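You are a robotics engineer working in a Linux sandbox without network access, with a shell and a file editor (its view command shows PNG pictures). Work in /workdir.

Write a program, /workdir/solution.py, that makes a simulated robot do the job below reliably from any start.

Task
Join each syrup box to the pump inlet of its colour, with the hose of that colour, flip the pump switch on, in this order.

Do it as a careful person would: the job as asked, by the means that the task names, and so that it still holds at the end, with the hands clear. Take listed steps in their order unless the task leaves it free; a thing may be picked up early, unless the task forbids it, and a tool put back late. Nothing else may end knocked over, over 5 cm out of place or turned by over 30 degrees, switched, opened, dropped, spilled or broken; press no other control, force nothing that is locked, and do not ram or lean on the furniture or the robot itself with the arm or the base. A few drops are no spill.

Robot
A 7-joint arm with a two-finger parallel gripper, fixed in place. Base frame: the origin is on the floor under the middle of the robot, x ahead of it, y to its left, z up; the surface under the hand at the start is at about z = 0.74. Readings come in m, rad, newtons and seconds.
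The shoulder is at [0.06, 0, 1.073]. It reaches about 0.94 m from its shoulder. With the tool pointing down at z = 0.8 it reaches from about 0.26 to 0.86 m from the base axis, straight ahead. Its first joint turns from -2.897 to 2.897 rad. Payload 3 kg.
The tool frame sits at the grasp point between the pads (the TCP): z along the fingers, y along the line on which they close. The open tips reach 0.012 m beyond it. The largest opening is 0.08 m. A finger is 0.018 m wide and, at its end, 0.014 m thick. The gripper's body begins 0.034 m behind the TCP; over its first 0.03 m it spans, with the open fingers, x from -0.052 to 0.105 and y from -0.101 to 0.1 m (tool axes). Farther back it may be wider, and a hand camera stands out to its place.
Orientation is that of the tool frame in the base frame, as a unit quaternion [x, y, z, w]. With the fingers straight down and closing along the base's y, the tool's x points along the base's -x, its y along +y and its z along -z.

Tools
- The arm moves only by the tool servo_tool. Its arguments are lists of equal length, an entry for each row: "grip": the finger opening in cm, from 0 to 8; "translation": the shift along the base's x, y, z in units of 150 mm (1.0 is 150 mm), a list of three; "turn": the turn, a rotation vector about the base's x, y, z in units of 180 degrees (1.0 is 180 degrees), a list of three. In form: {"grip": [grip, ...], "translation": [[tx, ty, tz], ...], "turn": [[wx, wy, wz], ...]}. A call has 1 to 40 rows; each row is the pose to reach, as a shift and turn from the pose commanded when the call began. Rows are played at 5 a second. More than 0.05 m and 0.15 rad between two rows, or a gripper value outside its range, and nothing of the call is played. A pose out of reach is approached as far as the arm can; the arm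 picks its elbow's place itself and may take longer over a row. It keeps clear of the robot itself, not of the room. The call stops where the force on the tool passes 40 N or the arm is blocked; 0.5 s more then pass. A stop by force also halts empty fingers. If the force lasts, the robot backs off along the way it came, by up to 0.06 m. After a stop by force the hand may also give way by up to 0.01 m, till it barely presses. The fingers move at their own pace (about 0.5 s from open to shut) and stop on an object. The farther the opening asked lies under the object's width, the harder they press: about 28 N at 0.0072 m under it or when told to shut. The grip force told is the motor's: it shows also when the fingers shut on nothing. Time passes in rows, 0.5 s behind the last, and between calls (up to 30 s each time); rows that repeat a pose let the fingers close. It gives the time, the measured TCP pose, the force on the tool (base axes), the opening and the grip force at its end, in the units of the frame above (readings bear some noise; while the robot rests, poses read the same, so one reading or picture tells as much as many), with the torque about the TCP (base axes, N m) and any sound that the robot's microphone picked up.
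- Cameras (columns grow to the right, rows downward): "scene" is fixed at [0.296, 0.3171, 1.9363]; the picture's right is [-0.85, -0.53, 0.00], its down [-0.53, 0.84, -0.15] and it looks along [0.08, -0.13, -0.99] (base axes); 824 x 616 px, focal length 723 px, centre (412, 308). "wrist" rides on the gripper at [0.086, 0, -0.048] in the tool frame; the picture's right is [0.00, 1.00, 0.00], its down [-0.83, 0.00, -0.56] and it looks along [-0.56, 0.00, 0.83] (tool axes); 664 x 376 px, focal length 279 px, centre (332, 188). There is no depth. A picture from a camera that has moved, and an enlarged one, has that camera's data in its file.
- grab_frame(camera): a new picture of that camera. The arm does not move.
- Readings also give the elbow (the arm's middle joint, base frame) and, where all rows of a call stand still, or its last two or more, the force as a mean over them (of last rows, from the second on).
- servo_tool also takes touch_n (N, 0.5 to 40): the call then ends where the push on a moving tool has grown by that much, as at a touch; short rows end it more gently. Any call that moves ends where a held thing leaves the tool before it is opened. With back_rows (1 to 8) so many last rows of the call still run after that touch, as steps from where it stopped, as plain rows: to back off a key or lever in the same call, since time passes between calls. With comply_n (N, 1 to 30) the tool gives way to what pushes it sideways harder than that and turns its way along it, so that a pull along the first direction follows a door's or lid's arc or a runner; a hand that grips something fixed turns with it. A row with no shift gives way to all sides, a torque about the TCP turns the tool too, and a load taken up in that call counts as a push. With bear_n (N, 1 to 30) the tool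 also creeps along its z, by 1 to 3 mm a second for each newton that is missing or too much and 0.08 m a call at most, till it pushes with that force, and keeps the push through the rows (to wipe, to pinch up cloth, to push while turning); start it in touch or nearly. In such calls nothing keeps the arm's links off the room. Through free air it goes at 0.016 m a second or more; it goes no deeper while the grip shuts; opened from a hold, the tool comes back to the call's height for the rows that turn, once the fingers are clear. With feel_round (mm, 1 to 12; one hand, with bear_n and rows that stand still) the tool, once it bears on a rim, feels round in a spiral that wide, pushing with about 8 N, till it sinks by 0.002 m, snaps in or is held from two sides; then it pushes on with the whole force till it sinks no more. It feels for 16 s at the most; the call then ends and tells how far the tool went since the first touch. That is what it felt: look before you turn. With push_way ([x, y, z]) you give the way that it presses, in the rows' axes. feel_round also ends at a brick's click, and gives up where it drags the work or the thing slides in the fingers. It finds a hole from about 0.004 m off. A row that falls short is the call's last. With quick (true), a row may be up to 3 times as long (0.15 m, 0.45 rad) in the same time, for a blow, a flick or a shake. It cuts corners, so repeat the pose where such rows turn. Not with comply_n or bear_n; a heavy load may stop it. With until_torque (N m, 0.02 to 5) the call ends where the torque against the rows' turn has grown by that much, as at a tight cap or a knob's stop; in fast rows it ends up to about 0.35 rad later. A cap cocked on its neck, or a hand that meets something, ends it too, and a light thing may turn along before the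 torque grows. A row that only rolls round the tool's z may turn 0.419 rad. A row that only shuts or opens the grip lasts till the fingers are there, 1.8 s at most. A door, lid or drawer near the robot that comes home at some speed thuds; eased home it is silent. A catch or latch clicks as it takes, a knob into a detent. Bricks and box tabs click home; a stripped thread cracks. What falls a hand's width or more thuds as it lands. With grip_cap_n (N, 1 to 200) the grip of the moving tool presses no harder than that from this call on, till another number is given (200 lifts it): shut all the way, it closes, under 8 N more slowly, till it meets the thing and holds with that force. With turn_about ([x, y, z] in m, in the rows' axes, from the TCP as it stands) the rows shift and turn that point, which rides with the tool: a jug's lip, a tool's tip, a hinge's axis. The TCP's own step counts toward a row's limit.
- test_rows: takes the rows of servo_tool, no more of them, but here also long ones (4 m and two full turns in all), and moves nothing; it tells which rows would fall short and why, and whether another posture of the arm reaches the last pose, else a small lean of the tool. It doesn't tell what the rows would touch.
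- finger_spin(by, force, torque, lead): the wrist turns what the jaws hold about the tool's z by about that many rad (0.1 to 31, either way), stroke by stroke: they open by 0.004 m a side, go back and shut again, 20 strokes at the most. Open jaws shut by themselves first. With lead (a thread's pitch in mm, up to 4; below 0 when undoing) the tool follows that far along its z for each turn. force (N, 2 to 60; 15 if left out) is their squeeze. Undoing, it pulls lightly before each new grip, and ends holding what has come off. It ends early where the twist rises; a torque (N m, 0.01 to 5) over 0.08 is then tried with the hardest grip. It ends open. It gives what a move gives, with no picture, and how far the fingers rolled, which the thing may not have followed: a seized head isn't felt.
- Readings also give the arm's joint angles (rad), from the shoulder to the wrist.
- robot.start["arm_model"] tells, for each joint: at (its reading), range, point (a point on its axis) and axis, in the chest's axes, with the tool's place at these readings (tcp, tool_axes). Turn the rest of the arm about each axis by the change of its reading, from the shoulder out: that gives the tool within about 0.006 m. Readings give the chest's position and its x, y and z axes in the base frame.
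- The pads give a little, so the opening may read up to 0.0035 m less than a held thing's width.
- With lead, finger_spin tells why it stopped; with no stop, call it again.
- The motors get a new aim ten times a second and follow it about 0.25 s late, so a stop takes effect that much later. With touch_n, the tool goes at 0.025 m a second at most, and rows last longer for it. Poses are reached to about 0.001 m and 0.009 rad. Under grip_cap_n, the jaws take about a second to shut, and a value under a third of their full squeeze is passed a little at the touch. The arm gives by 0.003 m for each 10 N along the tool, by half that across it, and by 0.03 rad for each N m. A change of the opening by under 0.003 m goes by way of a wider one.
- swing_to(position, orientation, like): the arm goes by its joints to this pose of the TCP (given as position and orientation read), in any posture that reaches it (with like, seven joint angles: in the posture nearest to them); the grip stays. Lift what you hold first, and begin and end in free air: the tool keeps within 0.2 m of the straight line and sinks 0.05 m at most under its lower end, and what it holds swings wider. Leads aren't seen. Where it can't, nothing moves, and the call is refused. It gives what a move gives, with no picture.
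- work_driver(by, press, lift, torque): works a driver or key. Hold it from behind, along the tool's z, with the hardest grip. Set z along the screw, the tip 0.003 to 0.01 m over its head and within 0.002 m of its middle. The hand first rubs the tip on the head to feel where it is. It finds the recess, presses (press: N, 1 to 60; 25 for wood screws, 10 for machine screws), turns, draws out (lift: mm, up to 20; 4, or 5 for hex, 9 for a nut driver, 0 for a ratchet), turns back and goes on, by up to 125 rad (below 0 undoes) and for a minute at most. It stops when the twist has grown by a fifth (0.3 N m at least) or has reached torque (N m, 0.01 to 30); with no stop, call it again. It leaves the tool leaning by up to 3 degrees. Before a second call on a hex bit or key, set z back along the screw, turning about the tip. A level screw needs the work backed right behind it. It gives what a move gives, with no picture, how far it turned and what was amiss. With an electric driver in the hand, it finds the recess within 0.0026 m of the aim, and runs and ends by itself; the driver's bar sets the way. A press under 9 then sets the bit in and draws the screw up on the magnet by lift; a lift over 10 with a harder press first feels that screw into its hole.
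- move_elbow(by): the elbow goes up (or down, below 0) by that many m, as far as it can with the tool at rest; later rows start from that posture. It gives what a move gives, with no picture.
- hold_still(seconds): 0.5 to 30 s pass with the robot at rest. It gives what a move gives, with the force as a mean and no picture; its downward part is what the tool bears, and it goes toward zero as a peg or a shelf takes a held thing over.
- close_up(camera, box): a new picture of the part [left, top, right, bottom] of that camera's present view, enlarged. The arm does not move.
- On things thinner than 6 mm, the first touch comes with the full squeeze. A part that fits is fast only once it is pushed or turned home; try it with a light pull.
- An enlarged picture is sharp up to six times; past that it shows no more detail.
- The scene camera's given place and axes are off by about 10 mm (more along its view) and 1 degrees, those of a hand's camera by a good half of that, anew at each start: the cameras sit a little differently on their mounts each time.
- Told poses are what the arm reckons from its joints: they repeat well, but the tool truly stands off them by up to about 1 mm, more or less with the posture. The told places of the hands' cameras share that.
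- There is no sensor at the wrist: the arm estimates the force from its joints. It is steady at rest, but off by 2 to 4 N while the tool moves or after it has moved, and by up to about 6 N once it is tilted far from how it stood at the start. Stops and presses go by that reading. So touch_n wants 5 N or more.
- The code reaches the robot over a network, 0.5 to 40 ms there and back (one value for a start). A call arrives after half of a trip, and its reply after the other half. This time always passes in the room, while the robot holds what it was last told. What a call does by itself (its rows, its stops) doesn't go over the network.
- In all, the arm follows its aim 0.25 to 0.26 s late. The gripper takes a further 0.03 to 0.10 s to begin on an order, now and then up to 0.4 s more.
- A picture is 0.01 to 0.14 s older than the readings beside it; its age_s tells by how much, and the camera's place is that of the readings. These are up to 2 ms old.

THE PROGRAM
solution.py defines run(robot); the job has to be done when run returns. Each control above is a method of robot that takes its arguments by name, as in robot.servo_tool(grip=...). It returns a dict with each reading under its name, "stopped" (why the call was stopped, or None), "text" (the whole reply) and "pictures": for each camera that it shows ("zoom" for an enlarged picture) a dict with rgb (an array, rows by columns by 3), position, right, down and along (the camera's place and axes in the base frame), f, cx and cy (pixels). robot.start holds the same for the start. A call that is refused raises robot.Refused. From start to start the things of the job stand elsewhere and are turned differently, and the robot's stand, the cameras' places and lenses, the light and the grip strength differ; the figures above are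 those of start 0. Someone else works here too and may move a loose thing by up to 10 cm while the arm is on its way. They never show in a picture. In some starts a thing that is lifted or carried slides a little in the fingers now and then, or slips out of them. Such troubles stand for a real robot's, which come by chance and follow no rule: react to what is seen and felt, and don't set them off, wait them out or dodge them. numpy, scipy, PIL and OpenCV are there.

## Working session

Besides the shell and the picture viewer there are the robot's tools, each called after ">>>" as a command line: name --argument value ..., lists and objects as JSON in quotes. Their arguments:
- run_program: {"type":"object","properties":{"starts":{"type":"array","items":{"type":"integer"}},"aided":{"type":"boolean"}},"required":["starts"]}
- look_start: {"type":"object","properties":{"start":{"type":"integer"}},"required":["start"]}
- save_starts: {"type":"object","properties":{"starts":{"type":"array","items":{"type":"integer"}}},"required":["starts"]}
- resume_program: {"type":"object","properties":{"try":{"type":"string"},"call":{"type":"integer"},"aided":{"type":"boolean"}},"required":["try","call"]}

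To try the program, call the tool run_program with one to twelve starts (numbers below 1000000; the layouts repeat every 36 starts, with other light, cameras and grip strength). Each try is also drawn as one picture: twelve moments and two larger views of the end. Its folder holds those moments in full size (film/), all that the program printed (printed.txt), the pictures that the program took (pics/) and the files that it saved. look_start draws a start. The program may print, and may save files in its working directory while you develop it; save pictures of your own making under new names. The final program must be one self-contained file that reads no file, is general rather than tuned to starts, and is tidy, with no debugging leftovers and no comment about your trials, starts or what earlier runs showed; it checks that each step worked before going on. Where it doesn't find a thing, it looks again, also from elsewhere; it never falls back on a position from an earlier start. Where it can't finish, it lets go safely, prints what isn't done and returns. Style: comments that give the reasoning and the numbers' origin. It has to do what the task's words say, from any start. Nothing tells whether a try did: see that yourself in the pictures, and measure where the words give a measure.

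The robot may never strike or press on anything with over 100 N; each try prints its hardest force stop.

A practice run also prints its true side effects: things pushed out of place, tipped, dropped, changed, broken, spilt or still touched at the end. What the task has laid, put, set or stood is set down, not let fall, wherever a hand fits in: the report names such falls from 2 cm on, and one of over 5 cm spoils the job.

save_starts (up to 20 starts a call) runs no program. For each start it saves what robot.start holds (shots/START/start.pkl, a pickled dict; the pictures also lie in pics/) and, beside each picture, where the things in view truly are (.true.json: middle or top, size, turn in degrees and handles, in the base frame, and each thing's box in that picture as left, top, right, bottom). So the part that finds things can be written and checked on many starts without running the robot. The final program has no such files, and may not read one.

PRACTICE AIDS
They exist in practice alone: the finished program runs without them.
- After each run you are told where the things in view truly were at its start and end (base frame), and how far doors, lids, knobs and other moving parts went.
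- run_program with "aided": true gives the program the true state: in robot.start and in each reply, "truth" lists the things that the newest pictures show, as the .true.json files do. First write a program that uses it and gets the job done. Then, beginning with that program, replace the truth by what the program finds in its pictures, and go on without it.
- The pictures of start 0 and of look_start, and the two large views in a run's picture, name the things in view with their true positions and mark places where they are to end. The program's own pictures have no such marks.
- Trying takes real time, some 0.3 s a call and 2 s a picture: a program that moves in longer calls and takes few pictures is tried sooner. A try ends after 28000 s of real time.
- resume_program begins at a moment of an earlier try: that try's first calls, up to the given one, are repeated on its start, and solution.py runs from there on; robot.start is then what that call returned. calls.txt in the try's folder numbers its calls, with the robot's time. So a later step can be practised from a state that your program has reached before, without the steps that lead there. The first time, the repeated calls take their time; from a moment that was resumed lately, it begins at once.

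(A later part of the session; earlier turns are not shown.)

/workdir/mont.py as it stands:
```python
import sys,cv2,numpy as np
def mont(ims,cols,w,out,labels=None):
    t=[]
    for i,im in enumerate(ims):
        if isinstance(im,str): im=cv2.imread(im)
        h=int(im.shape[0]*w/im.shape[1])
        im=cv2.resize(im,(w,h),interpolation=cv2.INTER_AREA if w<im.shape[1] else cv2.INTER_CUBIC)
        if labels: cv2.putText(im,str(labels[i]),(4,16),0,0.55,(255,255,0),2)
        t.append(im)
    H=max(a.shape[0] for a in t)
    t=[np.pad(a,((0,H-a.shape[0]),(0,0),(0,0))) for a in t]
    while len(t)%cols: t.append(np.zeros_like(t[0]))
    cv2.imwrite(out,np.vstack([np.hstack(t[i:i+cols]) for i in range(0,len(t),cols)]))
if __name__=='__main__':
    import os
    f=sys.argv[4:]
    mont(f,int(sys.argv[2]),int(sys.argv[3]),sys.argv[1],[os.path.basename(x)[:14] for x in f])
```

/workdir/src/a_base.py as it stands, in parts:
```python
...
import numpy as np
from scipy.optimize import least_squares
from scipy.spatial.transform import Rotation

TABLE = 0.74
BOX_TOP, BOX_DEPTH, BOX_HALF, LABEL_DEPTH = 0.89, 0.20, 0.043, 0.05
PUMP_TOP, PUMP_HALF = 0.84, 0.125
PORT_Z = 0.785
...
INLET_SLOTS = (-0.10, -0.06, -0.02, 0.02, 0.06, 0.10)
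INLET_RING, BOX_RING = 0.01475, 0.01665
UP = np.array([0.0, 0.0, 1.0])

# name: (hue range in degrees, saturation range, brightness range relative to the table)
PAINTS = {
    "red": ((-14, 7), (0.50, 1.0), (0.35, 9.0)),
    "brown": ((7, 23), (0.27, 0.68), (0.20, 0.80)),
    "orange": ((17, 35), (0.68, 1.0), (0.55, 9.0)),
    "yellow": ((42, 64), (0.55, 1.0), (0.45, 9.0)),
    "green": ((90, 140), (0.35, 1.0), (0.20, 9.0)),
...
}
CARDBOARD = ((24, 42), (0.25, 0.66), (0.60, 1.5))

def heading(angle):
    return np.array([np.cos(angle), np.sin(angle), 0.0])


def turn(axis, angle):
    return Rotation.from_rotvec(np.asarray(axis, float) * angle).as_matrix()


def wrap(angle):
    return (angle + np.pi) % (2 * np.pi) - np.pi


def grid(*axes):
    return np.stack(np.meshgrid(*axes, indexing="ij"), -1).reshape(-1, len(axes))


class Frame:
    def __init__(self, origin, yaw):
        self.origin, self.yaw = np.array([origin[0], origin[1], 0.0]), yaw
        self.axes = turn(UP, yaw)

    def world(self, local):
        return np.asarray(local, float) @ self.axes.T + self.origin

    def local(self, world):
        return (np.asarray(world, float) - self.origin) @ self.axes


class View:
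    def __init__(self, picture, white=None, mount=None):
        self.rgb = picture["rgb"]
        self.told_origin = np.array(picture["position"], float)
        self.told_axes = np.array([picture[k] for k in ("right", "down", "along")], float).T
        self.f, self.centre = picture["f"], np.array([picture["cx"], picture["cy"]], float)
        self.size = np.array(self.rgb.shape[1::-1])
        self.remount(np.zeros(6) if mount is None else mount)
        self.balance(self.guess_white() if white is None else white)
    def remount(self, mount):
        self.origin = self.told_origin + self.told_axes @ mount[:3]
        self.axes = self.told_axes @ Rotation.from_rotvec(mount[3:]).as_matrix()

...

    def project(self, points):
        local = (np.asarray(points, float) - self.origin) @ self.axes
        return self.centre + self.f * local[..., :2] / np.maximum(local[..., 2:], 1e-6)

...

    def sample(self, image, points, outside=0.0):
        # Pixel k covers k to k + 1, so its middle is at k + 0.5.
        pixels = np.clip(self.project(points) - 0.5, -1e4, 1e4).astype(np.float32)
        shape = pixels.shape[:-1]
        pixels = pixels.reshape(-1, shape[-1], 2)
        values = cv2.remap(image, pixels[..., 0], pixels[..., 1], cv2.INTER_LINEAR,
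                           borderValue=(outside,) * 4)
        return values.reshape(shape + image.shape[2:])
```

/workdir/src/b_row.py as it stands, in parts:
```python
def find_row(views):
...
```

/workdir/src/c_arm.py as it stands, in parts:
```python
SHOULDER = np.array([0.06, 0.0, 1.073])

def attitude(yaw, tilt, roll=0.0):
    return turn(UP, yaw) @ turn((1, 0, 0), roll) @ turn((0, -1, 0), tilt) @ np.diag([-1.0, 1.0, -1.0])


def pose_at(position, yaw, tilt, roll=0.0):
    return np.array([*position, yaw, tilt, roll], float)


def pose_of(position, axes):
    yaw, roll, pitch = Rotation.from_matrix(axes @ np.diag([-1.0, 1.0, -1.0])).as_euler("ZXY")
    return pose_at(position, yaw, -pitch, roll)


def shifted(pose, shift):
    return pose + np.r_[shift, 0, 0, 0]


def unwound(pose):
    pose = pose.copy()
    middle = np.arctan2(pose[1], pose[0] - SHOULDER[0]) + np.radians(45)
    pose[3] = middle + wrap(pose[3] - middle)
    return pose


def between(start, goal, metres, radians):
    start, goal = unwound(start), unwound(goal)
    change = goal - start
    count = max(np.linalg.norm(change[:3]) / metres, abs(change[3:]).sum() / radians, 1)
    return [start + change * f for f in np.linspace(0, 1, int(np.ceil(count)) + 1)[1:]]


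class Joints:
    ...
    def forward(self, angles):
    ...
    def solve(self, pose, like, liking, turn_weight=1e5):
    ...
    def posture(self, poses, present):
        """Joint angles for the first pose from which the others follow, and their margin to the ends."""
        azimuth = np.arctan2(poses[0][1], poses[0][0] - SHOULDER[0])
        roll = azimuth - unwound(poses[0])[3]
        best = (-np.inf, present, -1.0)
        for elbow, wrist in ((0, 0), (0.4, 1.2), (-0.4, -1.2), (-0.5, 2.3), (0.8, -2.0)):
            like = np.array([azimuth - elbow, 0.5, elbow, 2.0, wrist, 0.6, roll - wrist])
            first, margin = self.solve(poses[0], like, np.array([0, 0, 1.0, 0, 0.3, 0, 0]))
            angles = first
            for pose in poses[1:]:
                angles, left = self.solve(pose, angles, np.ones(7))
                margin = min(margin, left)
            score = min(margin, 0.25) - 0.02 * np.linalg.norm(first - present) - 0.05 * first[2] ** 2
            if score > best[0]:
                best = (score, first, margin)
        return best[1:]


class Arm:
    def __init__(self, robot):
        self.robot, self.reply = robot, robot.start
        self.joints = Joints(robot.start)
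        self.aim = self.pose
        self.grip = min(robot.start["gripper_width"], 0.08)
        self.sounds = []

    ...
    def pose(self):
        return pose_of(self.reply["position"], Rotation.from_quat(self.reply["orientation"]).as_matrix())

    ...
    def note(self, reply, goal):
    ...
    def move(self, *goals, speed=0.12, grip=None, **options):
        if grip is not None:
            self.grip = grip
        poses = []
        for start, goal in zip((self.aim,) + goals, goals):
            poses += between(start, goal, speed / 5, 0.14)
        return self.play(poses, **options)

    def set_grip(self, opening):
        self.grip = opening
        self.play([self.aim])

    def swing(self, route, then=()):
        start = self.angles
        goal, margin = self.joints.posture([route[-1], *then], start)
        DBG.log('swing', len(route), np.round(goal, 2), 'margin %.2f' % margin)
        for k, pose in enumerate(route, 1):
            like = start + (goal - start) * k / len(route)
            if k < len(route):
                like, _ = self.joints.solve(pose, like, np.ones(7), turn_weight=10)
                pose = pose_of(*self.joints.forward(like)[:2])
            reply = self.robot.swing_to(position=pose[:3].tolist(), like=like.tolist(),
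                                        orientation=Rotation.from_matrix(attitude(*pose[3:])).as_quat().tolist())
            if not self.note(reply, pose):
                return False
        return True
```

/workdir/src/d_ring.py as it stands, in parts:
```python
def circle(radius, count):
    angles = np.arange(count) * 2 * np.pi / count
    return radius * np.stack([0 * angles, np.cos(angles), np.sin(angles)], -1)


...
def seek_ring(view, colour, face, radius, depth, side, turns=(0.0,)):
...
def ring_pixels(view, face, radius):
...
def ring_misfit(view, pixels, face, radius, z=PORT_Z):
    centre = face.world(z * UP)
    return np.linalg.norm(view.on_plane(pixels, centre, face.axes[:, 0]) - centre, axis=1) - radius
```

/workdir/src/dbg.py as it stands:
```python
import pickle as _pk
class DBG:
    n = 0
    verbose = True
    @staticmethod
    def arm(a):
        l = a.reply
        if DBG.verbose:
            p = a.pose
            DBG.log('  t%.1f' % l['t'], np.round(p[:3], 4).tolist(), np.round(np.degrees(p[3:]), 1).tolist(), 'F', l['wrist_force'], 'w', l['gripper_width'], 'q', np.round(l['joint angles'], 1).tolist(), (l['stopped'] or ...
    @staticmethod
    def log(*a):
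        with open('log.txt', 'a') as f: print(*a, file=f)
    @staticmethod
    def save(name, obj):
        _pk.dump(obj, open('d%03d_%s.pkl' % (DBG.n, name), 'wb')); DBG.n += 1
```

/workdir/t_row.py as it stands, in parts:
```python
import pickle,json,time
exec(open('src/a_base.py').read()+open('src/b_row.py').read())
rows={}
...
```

View /workdir/tmp/a.png

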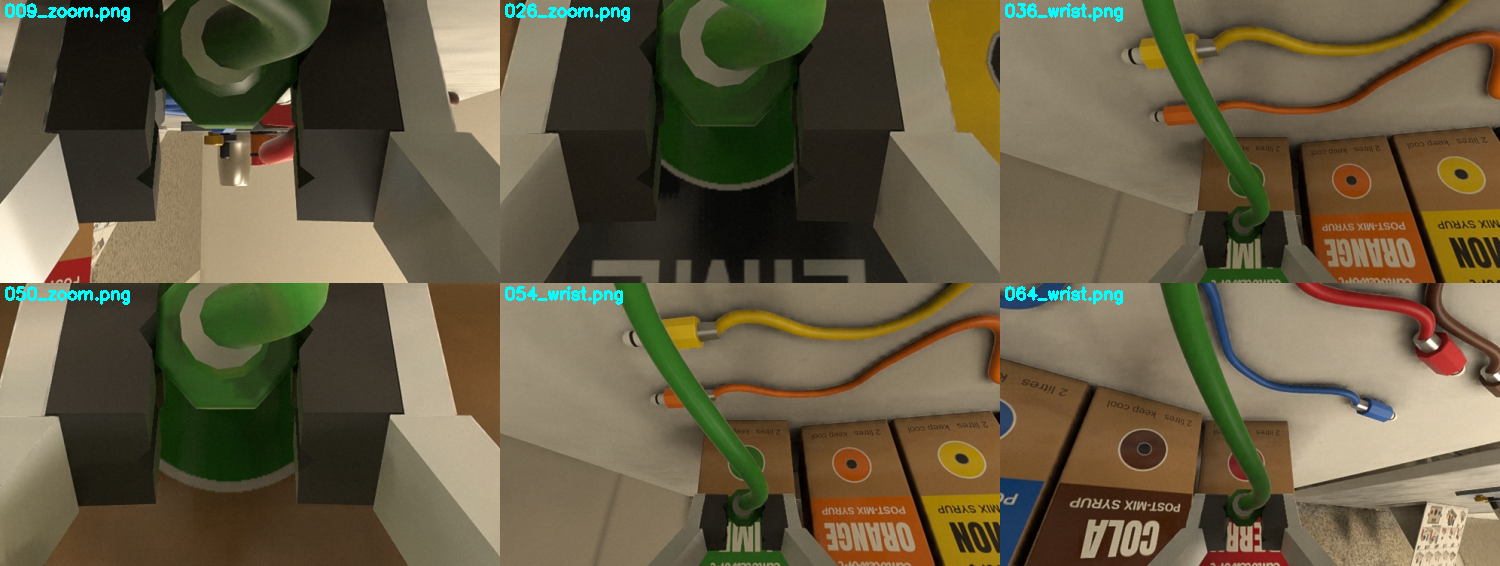

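```bash
cd /workdir; python3 - <<'E'
import re
s=open('src/a_base.py').read()
s=s.replace('''from scipy.optimize import least_squares
''','''from scipy.optimize import least_squares
from scipy.sparse.csgraph import dijkstra, minimum_spanning_tree
from scipy.spatial.distance import cdist
''')
s=s.replace('''UP = np.array([0.0, 0.0, 1.0])
''','''PUMP_DEPTH = 0.20
PLUG_RADIUS, HOSE_RADIUS = 0.008, 0.004
PLUG_HALF, TIP_LENGTH, FERRULE_LENGTH = 0.015, 0.012, 0.010
UP = np.array([0.0, 0.0, 1.0])
''')
s=s.replace('''class View:''','''class Trouble(Exception):
    """A step did not work; the hand is empty or must be emptied before the next."""


class View:''')
s=s.replace('''    def project(self, points):''','''    def labels(self):
        labels = np.ones(self.rgb.shape[:2], np.uint8)
        for colour, paint in PAINTS.items():
            labels[self.mask(paint) > 0] = LABELS[colour]
        return labels

    def project(self, points):''')
s=s.replace('''CARDBOARD =''','''UNSEEN, BARE = 0, 1
LABELS = {colour: k for k, colour in enumerate(PAINTS, 2)}
CARDBOARD =''')
s=s.replace('''    def sample(self, image, points, outside=0.0):''','''    def sample(self, image, points, blend=cv2.INTER_LINEAR):''')
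s=s.replace('''cv2.INTER_LINEAR,
                           borderValue=(outside,) * 4)''','''blend)''')
s=s.replace('''class Frame:''','''def disc(diameter):
    return cv2.getStructuringElement(cv2.MORPH_ELLIPSE, (diameter, diameter))


class Frame:''')
open('src/a_base.py','w').write(s)

s=open('src/c_arm.py').read()
a=s.index('def unwound'); b=s.index('def between')
s=s[:a]+s[b:]
s=s.replace("    start, goal = unwound(start), unwound(goal)\n","")
s=s.replace("azimuth - unwound(poses[0])[3]","azimuth - poses[0][3]")
s=s.replace('''def pose_of(position, axes):
    yaw, roll, pitch = Rotation.from_matrix(axes @ np.diag([-1.0, 1.0, -1.0])).as_euler("ZXY")
    return pose_at(position, yaw, -pitch, roll)''','''def pose_of(position, axes, near):
    yaw, roll, pitch = Rotation.from_matrix(axes @ POINTING_DOWN).as_euler("ZXY")
    return pose_at(position, near + wrap(yaw - near), -pitch, roll)''')
s=s.replace('''def attitude(yaw, tilt, roll=0.0):
    return turn(UP, yaw) @ turn((1, 0, 0), roll) @ turn((0, -1, 0), tilt) @ np.diag([-1.0, 1.0, -1.0])''','''def attitude(pose):
    return Rotation.from_euler("ZXY", pose[..., [3, 5, 4]] * [1, 1, -1]).as_matrix() @ POINTING_DOWN''')
s=s.replace("1.073])\n","1.073])\nPOINTING_DOWN = np.diag([-1.0, 1.0, -1.0])\n")
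s=re.sub(r"attitude\(\*([\w.]+)\[3:\]\)",r"attitude(\1)",s)
s=s.replace("        self.aim = self.pose\n        self.grip","        self.aim = np.zeros(6)\n        self.aim = self.pose\n        self.grip")
s=s.replace('''        return pose_of(self.reply["position"], Rotation.from_quat(self.reply["orientation"]).as_matrix())''','''        axes = Rotation.from_quat(self.reply["orientation"]).as_matrix()
        return pose_of(self.reply["position"], axes, self.aim[3])''')
a=s.index('    def swing(')
s=s[:a]+'''    def reaches(self, *poses):
        return self.joints.posture(poses, self.angles)[1] > 0.06

    def swing(self, goal, then=(), stride=1.0, steer=None):
        start = self.angles
        end, margin = self.joints.posture([goal, *then], start)
        if margin <= 0:
            raise Trouble("a pose is out of reach")
        count = max(np.linalg.norm(goal[:3] - self.aim[:3]) / 0.3, abs(end - start).max() / 1.5) / stride
        origin = self.aim
        DBG.log('swing %.1f' % count, np.round(end, 1), 'margin %.2f' % margin)
        for share in np.linspace(0, 1, int(count) + 2)[1:]:
            pose, like = origin + (goal - origin) * share, start + (end - start) * share
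            if share < 1:
                like, _ = self.joints.solve(steer(pose) if steer else pose, like, np.ones(7), turn_weight=10)
                pose = pose_of(*self.joints.forward(like)[:2], pose[3])
            orientation = Rotation.from_matrix(attitude(pose)).as_quat()
            try:
                reply = self.robot.swing_to(position=pose[:3].tolist(), orientation=orientation.tolist(),
                                            like=like.tolist())
            except self.robot.Refused as refusal:
                DBG.log('refused', refusal)
                if share < 1:
                    continue
                raise Trouble(f"a swing was refused: {refusal}")
            if not self.note(reply, pose):
                raise Trouble("a swing was stopped")


'''
open('src/c_arm.py','w').write(s)
E
cat > src/e_map.py <<'E'
class Plug:
    def __init__(self, centre, yaw, pitch=0.0):
        self.centre, self.yaw, self.pitch = np.array(centre, float), yaw, pitch
        self.axes = turn(UP, yaw) @ turn((0, -1, 0), pitch)

    def outline(self, view):
        rims = circle(1.04 * PLUG_RADIUS, 16)
        points = np.r_[rims + [PLUG_HALF, 0, 0], rims - [PLUG_HALF, 0, 0]] @ self.axes.T + self.centre
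        pixels = view.project(points)
        return pixels[cv2.convexHull(pixels.astype(np.float32), returnPoints=False)[:, 0]]


def sides_of(polygon):
    along = np.roll(polygon, -1, 0) - polygon
    normals = along[:, ::-1] * [1, -1] / (np.linalg.norm(along, axis=1, keepdims=True) + 1e-9)
    return normals * np.sign(((polygon - polygon.mean(0)) * normals).sum(1, keepdims=True))


def fit_plug(views, colour, plug):
    (low, high), (least, _), _ = PAINTS[colour]
    masks = [view.mask(((low - 5, high + 5), (0.8 * least, 1.0), (0.08, 9.0))) for view in views]
    scales = [view.f / np.linalg.norm(plug.centre - view.origin) / 1000 for view in views]
    values = np.array([*plug.centre, plug.yaw, 0.0, 0.0])
    for span in (5.0, 3.0, 1.5):
        edges = []
        for view, mask, scale in zip(views, masks, scales):
            polygon = Plug(values[:3], *values[3:5]).outline(view)
            points, normals = [], []
            for a, b, normal in zip(polygon, np.roll(polygon, -1, 0), sides_of(polygon)):
                count = int(np.linalg.norm(b - a) / scale / 1.5) + 1
                points += [a + (b - a) * (k + 0.5) / count for k in range(count)]
                normals += [normal] * count
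            steps = np.linspace(-span, span, 41) * scale
            lines = np.array(points)[:, None] + np.array(normals)[:, None] * steps[:, None]
            inside = cv2.remap(mask, np.float32(lines - 0.5), None, cv2.INTER_LINEAR) > 0.5
            last = 40 - inside[:, ::-1].argmax(1)
            good = inside.any(1) & (last < 38) & (last > 2)
            edges.append(lines[good, last[good]])

        def misfit(trial):
            errors = [[(trial[2] - TABLE - PLUG_RADIUS) / 0.002, trial[4] / 0.1, trial[5] / 0.3]]
            for view, pixels, scale in zip(views, edges, scales):
                polygon = Plug(trial[:3], *trial[3:5]).outline(view)
                normals = sides_of(polygon)
                errors.append((pixels @ normals.T - (polygon * normals).sum(1)).max(1) / scale - trial[5])
            return np.concatenate(errors)

        result = least_squares(misfit, values, loss="cauchy", f_scale=span / 5,
                               x_scale=[1e-3] * 3 + [0.05, 0.05, 1], diff_step=1e-6, max_nfev=25)
        values = result.x
    agreeing = (abs(result.fun) < 0.6).sum() / len(views)
    DBG.log('fit', colour, np.round(values[:3], 4), np.round(np.degrees(values[3:5]), 1), 'bias %.2f' % values[5], 'n', [len(e) for e in edges], 'agree', agreeing)
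    return Plug(values[:3], *values[3:5]) if agreeing > 25 else None


def plug_in(body, hose, place):
    """The plugs in a map of 1 mm cells; place() turns cells into points of the room."""
    thick = cv2.morphologyEx(body.astype(np.uint8), cv2.MORPH_OPEN, disc(12))
    count, parts = cv2.connectedComponents(thick)
    strand = place(np.argwhere(hose & (cv2.dilate(thick, disc(7)) == 0)))
    plugs = []
    for part in range(1, count):
        points = place(np.argwhere(parts == part))
        centre = points.mean(0)
        spreads, axes = np.linalg.eigh(np.cov(points[:, :2].T))
        width, length = np.sqrt(12 * spreads)
        if not (0.023 < length < 0.042 and 0.011 < width < 0.022):
            continue
        axis = np.r_[axes[:, 1], 0]
        behind = PLUG_HALF + FERRULE_LENGTH + 0.004
        ahead, astern = [(np.linalg.norm(strand - centre - way * behind * axis, axis=1) < 0.009).sum()
                         for way in (1, -1)]
        if max(ahead, astern) > 15 + 1.5 * min(ahead, astern):
            axis = axis if astern > ahead else -axis
            plugs.append(Plug(centre, np.arctan2(axis[1], axis[0])))
    return plugs


def find_edge(views, row):
    depths, line = np.arange(-0.31, -0.17, 0.001), np.arange(-0.1, 0.1, 0.002)
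    strengths = []
    for view in views:
        points = grid(depths, line + row.local(view.origin)[1], [TABLE]).reshape(len(depths), -1, 3)
        profile = np.median(view.sample(view.image, row.world(points)), 1)
        strengths.append(np.linalg.norm(profile[4:] - profile[:-4], axis=1))
    return depths[2 + np.min(strengths, 0).argmax()]


class TableMap:
    CORNER = np.array([-0.33, -0.66])
    SHAPE = (450, 1320)
    LYING = TABLE + PLUG_RADIUS - 0.001

    def __init__(self, views, station):
        self.row, self.views = station.row, views
        cells = grid(*map(np.arange, self.SHAPE)).reshape(*self.SHAPE, 2)
        points = self.place(cells)
        self.open = (station.gap(points) > 0.004) & (self.row.local(points)[..., 0] > station.edge - 0.002)
        self.labels = [view.labels() for view in views]
        flat = self.agreed(points, self.labels) * self.open
        self.lying = flat
        # What the table's level explains is struck from the pictures, so that it casts no ghosts higher up.
        rest = []
        for view, labels in zip(views, self.labels):
            explained = np.zeros_like(labels)
            columns, rows = np.clip(view.project(points[flat > BARE]).astype(int), 0, view.size - 1).T
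            explained[rows, columns] = 1
            rest.append(np.where(cv2.dilate(explained, disc(3)), BARE, labels).astype(np.uint8))
        self.raised = np.zeros_like(flat)
        clear = station.gap(points) > 0.015
        for height in np.arange(0.008, 0.05, 0.008):
            level = self.agreed(points + height * UP, rest, both=True) * (self.open & clear)
            level *= cv2.morphologyEx(np.uint8(level > BARE), cv2.MORPH_OPEN, disc(3))
            self.raised = np.maximum(self.raised, level)

    def agreed(self, points, labels, both=False):
        seen = np.array([view.sample(image, points, cv2.INTER_NEAREST)
                         for view, image in zip(self.views, labels)])
        most = seen.max(0)
        same = ((seen == most) | (seen == UNSEEN)).all(0)
        return most * (same & ((seen > UNSEEN).sum(0) > both))

    def place(self, cells):
        flat = cells / 1000 + self.CORNER
        return self.row.world(np.concatenate([flat, np.full(flat.shape[:-1] + (1,), self.LYING)], -1))

    def read(self, image, points):
        cells = np.round((self.row.local(points)[..., :2] - self.CORNER) * 1000).astype(int)
        return image[tuple(np.moveaxis(np.clip(cells, 0, np.array(self.SHAPE) - 1), -1, 0))]

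    def cells_of(self, colour):
        return (self.lying == LABELS[colour]) | (self.raised == LABELS[colour])

    def plugs(self, colour):
        return plug_in(self.lying == LABELS[colour], self.cells_of(colour), self.place)

    def room(self, colour):
        """The distance (m) from each cell to the hoses of other colours."""
        others = np.any([self.cells_of(other) for other in PAINTS if other != colour], 0)
        others = cv2.morphologyEx(np.uint8(others), cv2.MORPH_OPEN, disc(3))
        return np.minimum(cv2.distanceTransform(1 - others, cv2.DIST_L2, 3) / 1000, 0.1)

    def trace(self, colour):
        """Points along the middle of a hose, 5 mm apart."""
        depth = cv2.distanceTransform(np.uint8(self.cells_of(colour)), cv2.DIST_L2, 3)
        cells = np.argwhere(depth > 1.5)
        nodes, taken = [], np.zeros(self.SHAPE, np.uint8)
        for cell in cells[np.argsort(-depth[tuple(cells.T)])]:
            if not taken[tuple(cell)]:
                nodes.append(cell)
                cv2.circle(taken, cell[::-1].tolist(), int(depth[tuple(cell)]) + 4, 1, -1)
        if len(nodes) < 4:
            return np.zeros((0, 3))
        points = self.place(np.array(nodes))
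        gaps = cdist(points, points)
        lengths, before = dijkstra(minimum_spanning_tree(gaps * (gaps < 0.09)), directed=False,
                                   return_predecessors=True)
        first, last = np.unravel_index(np.where(np.isfinite(lengths), lengths, 0).argmax(), lengths.shape)
        chain = [last]
        while chain[-1] != first:
            chain.append(before[first, chain[-1]])
        arc = lengths[last, chain]
        steps = np.arange(0, arc[-1], 0.005)
        return np.stack([np.interp(steps, arc, values) for values in points[chain].T], -1)


E
cat > src/f_station.py <<'E'
HAND = np.concatenate([
    grid([-0.02, 0.02], np.linspace(-0.1, 0.1, 21), [-0.037]),
    grid([-0.03, 0.03], np.linspace(-0.1, 0.1, 11), [-0.07, -0.1]),
    grid([-0.052], [-0.02, 0, 0.02], [-0.045, -0.085]),
    grid([0.07, 0.105], [-0.015, 0.015], [-0.053, -0.085]),
    grid([-0.009, 0.009], [-0.028, 0.028], [0.012]),
    circle(0.05, 8)[:, ::-1] - 0.11 * UP,
])


def hand_at(poses):
    return HAND @ np.swapaxes(attitude(poses), -1, -2) + poses[..., None, :3]


class Station:
    def __init__(self, row):
        self.row, self.edge = row, None
        self.ports, self.seated = {}, set()

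    def gap(self, points, plugs=False):
        solids = [(self.row, 0, PUMP_DEPTH, PUMP_HALF, PUMP_TOP)]
        solids += [(face, 0, BOX_DEPTH, BOX_HALF, BOX_TOP)
                   for (_, kind), face in self.ports.items() if kind == "box"]
        if plugs:
            solids += [(self.ports[port], -0.045, 0, 0.009, PORT_Z + 0.009) for port in self.seated]
        gap = np.inf
        for frame, near, far, half, top in solids:
            u, v, z = np.moveaxis(frame.local(points), -1, 0)
            gap = np.minimum(gap, np.maximum(np.maximum(near - u, u - far), np.maximum(abs(v) - half, z - top)))
        return gap

    def clearance(self, poses, plugs=True):
        return self.gap(hand_at(poses), plugs).min(-1)

    def kept_off(self, pose):
        while self.clearance(pose) < 0.02:
            pose = shifted(pose, -0.005 * self.row.axes[:, 0])
        return pose

    def pose(self, u, v, z, yaw, tilt):
        return pose_at(self.row.world([u, v, z]), self.row.yaw + np.radians(yaw), np.radians(tilt))

    def side_of(self, colour):
        return np.sign(self.row.local(self.ports[colour, "box"].origin)[1])


class Eyes:
    def __init__(self, robot, arm):
        self.robot, self.arm = robot, arm
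        self.white, self.mount = None, np.zeros(6)
        self.lens = View(robot.start["pictures"]["wrist"])
        start = arm.pose
        self.lens_origin = (self.lens.told_origin - start[:3]) @ attitude(start)
        self.lens_axes = attitude(start).T @ self.lens.told_axes

    def look(self):
        picture = self.robot.grab_frame(camera="wrist")["pictures"]["wrist"]
        return View(picture, self.white, self.mount)

    def look_at(self, points, margin):
        pose, lens = self.arm.pose, self.lens
        lens.told_origin = pose[:3] + attitude(pose) @ self.lens_origin
        lens.told_axes = attitude(pose) @ self.lens_axes
        lens.remount(self.mount)
        pixels = lens.project(np.atleast_2d(points))
        spare = margin * lens.f / np.linalg.norm(np.atleast_2d(points).mean(0) - lens.origin)
        size = lens.size * np.clip(((np.ptp(pixels, axis=0) + 2 * spare) / lens.size).max(), 0.2, 1)
        corner = np.clip((pixels.max(0) + pixels.min(0) - size) / 2, 0, lens.size - size)
        reply = self.robot.close_up(camera="wrist", box=[int(x) for x in (*corner, *(corner + size))])
        return View(reply["pictures"]["zoom"], self.white, self.mount)

    def go(self, pose, then=()):
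        arm = self.arm
        if arm.aim[2] < CRUISE - 0.01 and not arm.move(shifted(arm.aim, (CRUISE - arm.aim[2]) * UP), speed=0.2):
            arm.swing(shifted(arm.aim, (CRUISE - arm.aim[2]) * UP), stride=0.3)
        if pose[2] >= CRUISE:
            return arm.swing(pose, then)
        arm.swing(shifted(pose, (CRUISE - pose[2]) * UP), [pose, *then])
        if not arm.move(pose, speed=0.2):
            arm.swing(pose, then, stride=0.3)

    def go_near(self, pose):
        for _ in range(15):
            if self.arm.reaches(pose):
                break
            outward = (pose[:3] - SHOULDER) * [1, 1, 0]
            distance = np.linalg.norm(outward)
            pose = shifted(pose, 0.02 * outward / distance * np.sign(0.5 - distance))
        self.go(pose)


CRUISE = 0.94


def fit_face(view, colour, face, radius, depth, side, turns=(0.0,)):
    score, found = seek_ring(view, colour, face, radius, depth, side, turns)
    pixels = ring_pixels(view, found, radius) if score > 0.4 else []
    return (found, pixels) if len(pixels) >= 20 else (None, None)


def locate_row(robot, eyes):
    views = [View(picture) for picture in robot.start["pictures"].values()]
    for azimuth in np.radians([0, 45, -45, None or 0]):
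        score, row = find_row(views)
        if score > 1.2:
            return row
        eyes.go(pose_at(0.4 * heading(azimuth) + 1.2 * UP, azimuth, 0.0))
        views += [eyes.look(), View(robot.grab_frame(camera="scene")["pictures"]["scene"])]
    raise Trouble("the pump and the boxes were not found")


def calibrate(eyes, station):
    sightings = []
    for place in ((-0.07, 0, 0.97, 0, -15), (-0.12, -0.1, 0.95, 40, 5), (-0.12, 0.1, 0.95, -40, 5),
                  (-0.10, 0, 0.86, 0, 15)):
        eyes.go_near(station.pose(*place))
        if eyes.white is None:
            view = eyes.look()
            table = station.row.world(grid(np.linspace(-0.19, -0.06, 20), np.linspace(-0.25, 0.25, 50), [TABLE]))
            eyes.white = np.median(view.sample(view.rgb, table), 0)
        view = eyes.look_at(station.row.world([[0, -PUMP_HALF, PORT_Z], [0, PUMP_HALF, PORT_Z]]), 0.035)
        for colour in PAINTS:
            face, pixels = fit_face(view, colour, station.row, INLET_RING, (-0.05, 0.05), (-0.15, 0.15))
            if face:
                sightings.append((view, colour, face, pixels))
    centres = {colour: [face.origin for _, seen, face, _ in sightings if seen == colour] for colour in PAINTS}
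    if min(map(len, centres.values())) < 2:
        raise Trouble("not all inlets were found")
    centres = {colour: np.median(found, 0) for colour, found in centres.items()}
    order = sorted(PAINTS, key=lambda colour: station.row.local(centres[colour])[1])
    slots = dict(zip(order, INLET_SLOTS))

    def inlet(values, colour):
        return Frame(Frame(values[6:8], values[8]).world([0, slots[colour], 0]), values[8])

    def misfit(values):
        errors = [values[:6] / np.repeat([0.01, 0.02], 3)]
        for view, colour, _, pixels in sightings:
            view.remount(values[:6])
            errors.append(1000 * ring_misfit(view, pixels, inlet(values, colour), INLET_RING))
        return np.concatenate(errors)

    guess = np.r_[np.zeros(6), np.mean(list(centres.values()), 0)[:2], station.row.yaw]
    result = least_squares(misfit, guess, loss="soft_l1", f_scale=0.3, x_scale=1e-3)
    DBG.log('cal', len(sightings), np.round(result.x[:3] * 1e3, 1), np.round(np.degrees(result.x[3:6]), 2), result.x[6:], np.median(abs(result.fun)), eyes.white)
    if np.median(abs(result.fun)) > 0.4:
        raise Trouble("the inlets do not fit one pump")
    eyes.mount, station.row = result.x[:6], Frame(result.x[6:8], result.x[8])
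    station.ports.update({(colour, "inlet"): inlet(result.x, colour) for colour in PAINTS})


def measure_boxes(eyes, station, side):
    row, found = station.row, {}
    for u, v, z in ((-0.12, 0.26, 0.95), (-0.16, 0.33, 0.95), (-0.09, 0.2, 0.94)):
        eyes.go_near(station.pose(u, side * v, z, 0, 10))
        view = eyes.look_at(row.world([[0, side * 0.15, PORT_Z], [0, side * 0.45, PORT_Z]]), 0.03)
        for colour in PAINTS:
            if colour in found or (colour, "box") in station.seated:
                continue
            face, pixels = fit_face(view, colour, row, BOX_RING, (-0.11, 0.03),
                                    sorted((side * 0.14, side * 0.48)), side * np.radians([0, 20]))
            if face and len(pixels) > 35:
                fit = least_squares(lambda p: 1000 * ring_misfit(view, pixels, Frame(p[:2], p[2]), BOX_RING),
                                    [*face.origin[:2], face.yaw], loss="soft_l1", f_scale=0.2, x_scale=1e-3)
                if np.median(abs(fit.fun)) < 0.3:
                    found[colour] = Frame(fit.x[:2], fit.x[2])
                DBG.log('box', colour, len(pixels), np.round(row.local([*fit.x[:2], 0])[:2], 4), 'yaw %.1f' % np.degrees(fit.x[2] - row.yaw), 'med %.2f' % np.median(abs(fit.fun)))
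        station.ports.update({(colour, "box"): face for colour, face in found.items()})
        done = [colour for colour, kind in station.seated if kind == "box" and station.side_of(colour) == side]
        if len(found) + len(done) >= 3:
            return
    raise Trouble("not all boxes were found")


def survey(eyes, station, side):
    views = []
    places = [station.pose(-0.17, side * 0.14, 1.03, 0, -13), station.pose(-0.08, side * 0.28, 1.03, 0, -25)]
    for pose in sorted(places, key=lambda pose: np.linalg.norm(pose[:3] - eyes.arm.aim[:3])):
        eyes.go_near(pose)
        views.append(eyes.look())
    if station.edge is None:
        station.edge = find_edge(views, station.row)
        DBG.log('edge', station.edge)
    table = TableMap(views, station)
    DBG.map(table, station)
    return table


E
cat >> src/dbg.py <<'E'
def _dbgmap(table, station):
    cols = {'red': (0, 0, 255), 'brown': (30, 60, 110), 'orange': (0, 140, 255), 'yellow': (0, 220, 220), 'green': (0, 170, 0), 'blue': (255, 80, 0)}
    pts = table.place(grid(*map(np.arange, table.SHAPE)).reshape(*table.SHAPE, 2))
    v = table.views[0]
    real = np.clip(v.sample(v.image, pts)[..., ::-1] * 190, 0, 255).astype(np.uint8)
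    im = np.full(table.SHAPE + (3,), 235, np.uint8); im[~table.open] = 150
    cell = lambda p: tuple(int(a) for a in ((table.row.local(p)[:2] - table.CORNER) * 1000)[::-1])
    for c, k in LABELS.items():
        im[table.raised == k] = np.array(cols[c]) // 2 + 110
        im[table.lying == k] = cols[c]
    for c in LABELS:
        for p in table.trace(c): cv2.circle(im, cell(p), 1, (0, 0, 0), -1)
        for p in table.plugs(c): cv2.arrowedLine(im, cell(p.centre), cell(p.centre + 0.035 * heading(p.yaw)), (0, 0, 0), 2)
    side = np.sign(table.row.local(v.origin)[1]); cut = slice(500, 1260) if side > 0 else slice(60, 820)
    cv2.imwrite('m%03d.png' % DBG.n, np.hstack([real[50:380, cut][::-1, ::-1], im[50:380, cut][::-1, ::-1]]))
    DBG.log('MAP m%03d' % DBG.n)
    DBG.save('map', ([dict(rgb=v.rgb, position=v.told_origin, right=v.told_axes[:, 0], down=v.told_axes[:, 1], along=v.told_axes[:, 2], f=v.f, cx=v.centre[0], cy=v.centre[1]) for v in table.views], v.white, DBG.eyes.mount, (station.row.origin, station.row.yaw), station.edge, {k: (f.origin, f.yaw) for k, f in station.ports.items()}, set(station.seated)))
DBG.map = _dbgmap


E
cat > e8.py <<'E'
def run(robot):
    arm=Arm(robot); eyes=Eyes(robot,arm); DBG.eyes=eyes
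    arm.grip=0.026; arm.set_grip(0.026)
    station=Station(locate_row(robot,eyes))
    calibrate(eyes,station)
    for side in (1,-1): measure_boxes(eyes,station,side)
    for side in (-1,1):
        table=survey(eyes,station,side)
    for c in ('red','brown','blue'):
        for p in table.plugs(c):
            l=station.row.local(p.centre); DBG.log('plug',c,np.round(p.centre,4),np.degrees(p.yaw))
            g=pose_at(p.centre-0.013*heading(p.yaw),p.yaw,np.radians(25)); g[2]=0.756
            if station.clearance(g)<0.005 or not arm.reaches(g): continue
            eyes.go(shifted(g,0.12*UP),[g]); a=eyes.look_at(p.centre,0.04)
            arm.move(shifted(g,0.045*UP)); b=eyes.look_at(p.centre,0.04)
            fit_plug([a,b],c,p)
E
cat > build.sh <<'E'
#!/bin/sh
cat src/a_base.py src/b_row.py src/c_arm.py src/d_ring.py src/e_map.py src/f_station.py $(ls src/g_*.py src/h_*.py 2>/dev/null) src/dbg.py "$@" > solution.py
python3 -c "import ast;ast.parse(open('solution.py').read())"
E
chmod +x build.sh; ./build.sh e8.py
```

```text
(no output)
```

>>> run_program --starts '[33]'

```text
start 33: the program ran to its end; ended at 39 s after 26 calls; force stops 0; side effects: none; picture: runs/013_start33/film.png
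truly, at the start (base frame, m): brown hose middle [0.333, 0.517, 0.744]; brown hose plug middle [0.337, 0.695, 0.748], turned 3.0 degrees; brown hose plug middle [0.33, 0.339, 0.748], turned 178.0 degrees; orange hose middle [0.455, 0.056, 0.744]; orange hose plug middle [0.468, 0.234, 0.748], turned -3.0 degrees; orange hose plug middle [0.448, -0.122, 0.748], turned 177.0 degrees; red hose middle [0.356, 0.535, 0.748]; red hose plug middle [0.353, 0.714, 0.748], turned 176.0 degrees; red hose plug middle [0.369, 0.355, 0.748], turned 6.0 degrees; green hose middle [0.369, -0.02, 0.744]; green hose plug middle [0.372, 0.158, 0.748], turned 0.0 degrees; green hose plug middle [0.372, -0.198, 0.748], turned 180.0 degrees; blue hose middle [0.426, 0.444, 0.744]; blue hose plug middle [0.43, 0.624, 0.748], turned -2.0 degrees; blue hose plug middle [0.43, 0.266, 0.748], turned -180.0 degrees; yellow hose middle [0.334, 0.044, 0.746]
truly, at the end (base frame, m): brown hose middle [0.333, 0.517, 0.744]; brown hose plug middle [0.337, 0.695, 0.748], turned 3.0 degrees; brown hose plug middle [0.33, 0.339, 0.748], turned 178.0 degrees; orange hose middle [0.455, 0.056, 0.744]; orange hose plug middle [0.468, 0.234, 0.748], turned -3.0 degrees; orange hose plug middle [0.448, -0.122, 0.748], turned 177.0 degrees; red hose middle [0.356, 0.535, 0.748]; red hose plug middle [0.353, 0.714, 0.748], turned 176.0 degrees; red hose plug middle [0.369, 0.355, 0.748], turned 6.0 degrees; green hose middle [0.369, -0.02, 0.744]; green hose plug middle [0.372, 0.158, 0.748], turned 0.0 degrees; green hose plug middle [0.372, -0.198, 0.748], turned 180.0 degrees; blue hose middle [0.426, 0.444, 0.744]; blue hose plug middle [0.43, 0.624, 0.748], turned -2.0 degrees; blue hose plug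 middle [0.43, 0.266, 0.748], turned -180.0 degrees; yellow hose middle [0.334, 0.044, 0.746]
```

```bash
cd /workdir; d=$(ls -d runs/* | tail -1); grep -v '^  t\|^swing' $d/log.txt | cut -c1-200; tail -1 $d/log.txt; python3 mont.py tmp/a.png 1 1520 $d/m0*.png
```

```text
cal 24 [4.4 1.7 4.5] [ 0.13 -0.26 -0.34] [0.52543074 0.25047552 0.00061776] 0.07344549043758475 [173. 162. 143.]
box red 60 [-0.0265  0.3543] yaw 19.4 med 0.13
box brown 60 [-2.000e-04  2.619e-01] yaw -0.0 med 0.14
box orange 60 [-0.0002  0.172 ] yaw 0.4 med 0.09
box yellow 60 [-0.0002  0.172 ] yaw 0.4 med 0.09
box green 60 [-0.0002  0.172 ] yaw 0.4 med 0.09
box blue 60 [-0.0002  0.172 ] yaw 0.4 med 0.09
box red 60 [ 0.0005 -0.1722] yaw -0.4 med 0.07
box brown 60 [ 0.0005 -0.1722] yaw -0.4 med 0.07
box orange 60 [ 0.0005 -0.2623] yaw -0.0 med 0.09
box yellow 60 [ 0.0005 -0.1722] yaw -0.4 med 0.07
box green 60 [ 0.0006 -0.3525] yaw 0.2 med 0.09
box blue 60 [ 0.0005 -0.1722] yaw -0.4 med 0.07
edge -0.23999999999999994
MAP m000
MAP m001
plug blue [0.4318 0.2657 0.747 ] -90.49113486099104
plug blue [0.4318 0.2657 0.747 ] -90.49113486099104
```

View /workdir/tmp/a.png

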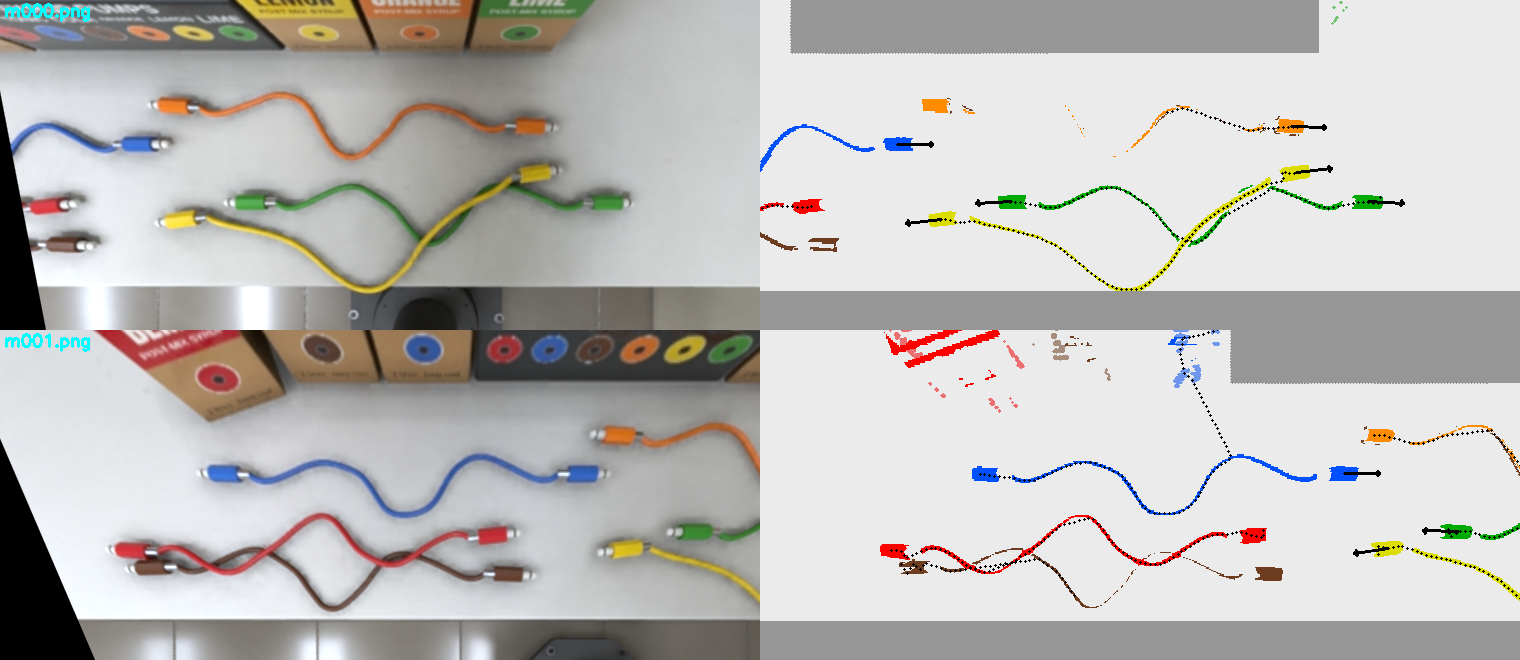

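```bash
cd /workdir; cat > t_col.py <<'E'
import pickle,json,glob
for f in 'a_base'.split(): exec(open(f'src/{f}.py').read())
np.set_printoptions(precision=2,suppress=True,linewidth=220)
for f,us,v,c in (('d000',(-0.052,-0.036),-0.125,'or'),('d000',(-0.065,-0.045),-0.02+0.03,'orplug'),('d001',(-0.235,-0.218),0.285,'br'),('d001',(-0.205,-0.182),0.092,'brplug')):
    pics,white,mount,row,edge,ports,seated=pickle.load(open(f'runs/013_start33/{f}_map.pkl','rb'))
    F=Frame(*row)
    for P in pics:
        V=View(P,white,mount)
        h=V.sample(V.hsv,F.world(grid(np.arange(us[0]-0.005,us[1]+0.005,0.0015),[v],[0.746])),cv2.INTER_NEAREST)
        print(c,'h',h[:,0].round().astype(int)); print('   s',(h[:,1]*100).astype(int)); print('   v',(h[:,2]*100).astype(int))
E
python3 t_col.py
```

```text
or h [ 54 119 183 -53  11  18  21  23  23  22  20  23 109  94  69 145 219 185]
   s [ 0  0  0  0  6 22 48 64 68 64 13  2  0  0  0  0  0  0]
   v [103  99  98  98 100 106 110 119 116  97  89  90  90  91  92  95  96  98]
or h [36 30 22 22 20 21 21 21 21 20 19 20 32 42 40 37 41 40]
   s [ 4  4  6  6 18 44 61 62 61 47 21  8  3  3  4  4  4  3]
   v [ 80  79  79  79  80  79  89 101  91  76  75  75  75  75  74  76  78  78]
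orplug h [213 220 214 216 219 217 211 213 211 213 214 212 213 215 214 213 213 216 218 212 210]
   s [3 3 3 3 3 3 3 3 4 4 4 3 2 3 4 4 3 3 3 3 3]
   v [108 107 107 106 106 106 106 109 118 125 119 111 101 106 111 111 110 109 110 109 109]
orplug h [212 212 213 214 214 209 205 198 205 212 213 215 214 214 213 220 216 215 216 218 215]
   s [3 3 3 3 3 2 2 1 3 4 4 4 3 3 2 3 3 3 3 3 3]
   v [ 99 100  98  96  95  91  91  93 106 124 132 127 115 115 103 103 103 102 101 101 100]
br h [147 211 206 207 208 207 207 209 204 203 226 276  -8  16  16  17  19  20]
   s [ 0  3  3  2  2  2  2  3  3  3  2  1  4 21 28 46 52 44]
   v [ 96 126 130 125 124 120 119 117 116 114 113 107  94  67  61  49  39  39]
br h [ 45  50 147 208 202 203 206 207 209 209 218 246 -30  14  13  14  16  18]
   s [ 2  1  0  3  2  2  2  2  2  3  3  2  2 19 25 28 33 28]
   v [ 85  87 102 137 129 126 124 123 121 120 121 116 104  71  66  63  55  51]
brplug h [216 214 215 218 240   7  19  20  18  17  17  16  15  16  18  19   7 -55 238 230 216 215]
   s [ 3  3  3  3  2  6 29 50 51 46 42 41 41 43 48 18  3  0  0  1  3  3]
   v [103  98  97  94  91  78  56  50  53  55  55  54  53  48  40  50  67  73  75  80  90  95]
brplug h [212 212 214 221 294  14  18  15  15  14  14  14  17  18  18  15  14  27  47 230 219 214]
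   s [ 4  4  4  3  2 16 42 39 35 34 33 37 49 53 49 16  6  2  2  0  2  3]
   v [111 109 106 104  97  72  53  61  63  63  63  57  45  41  40  47  49  50  51  73  87  97]
```

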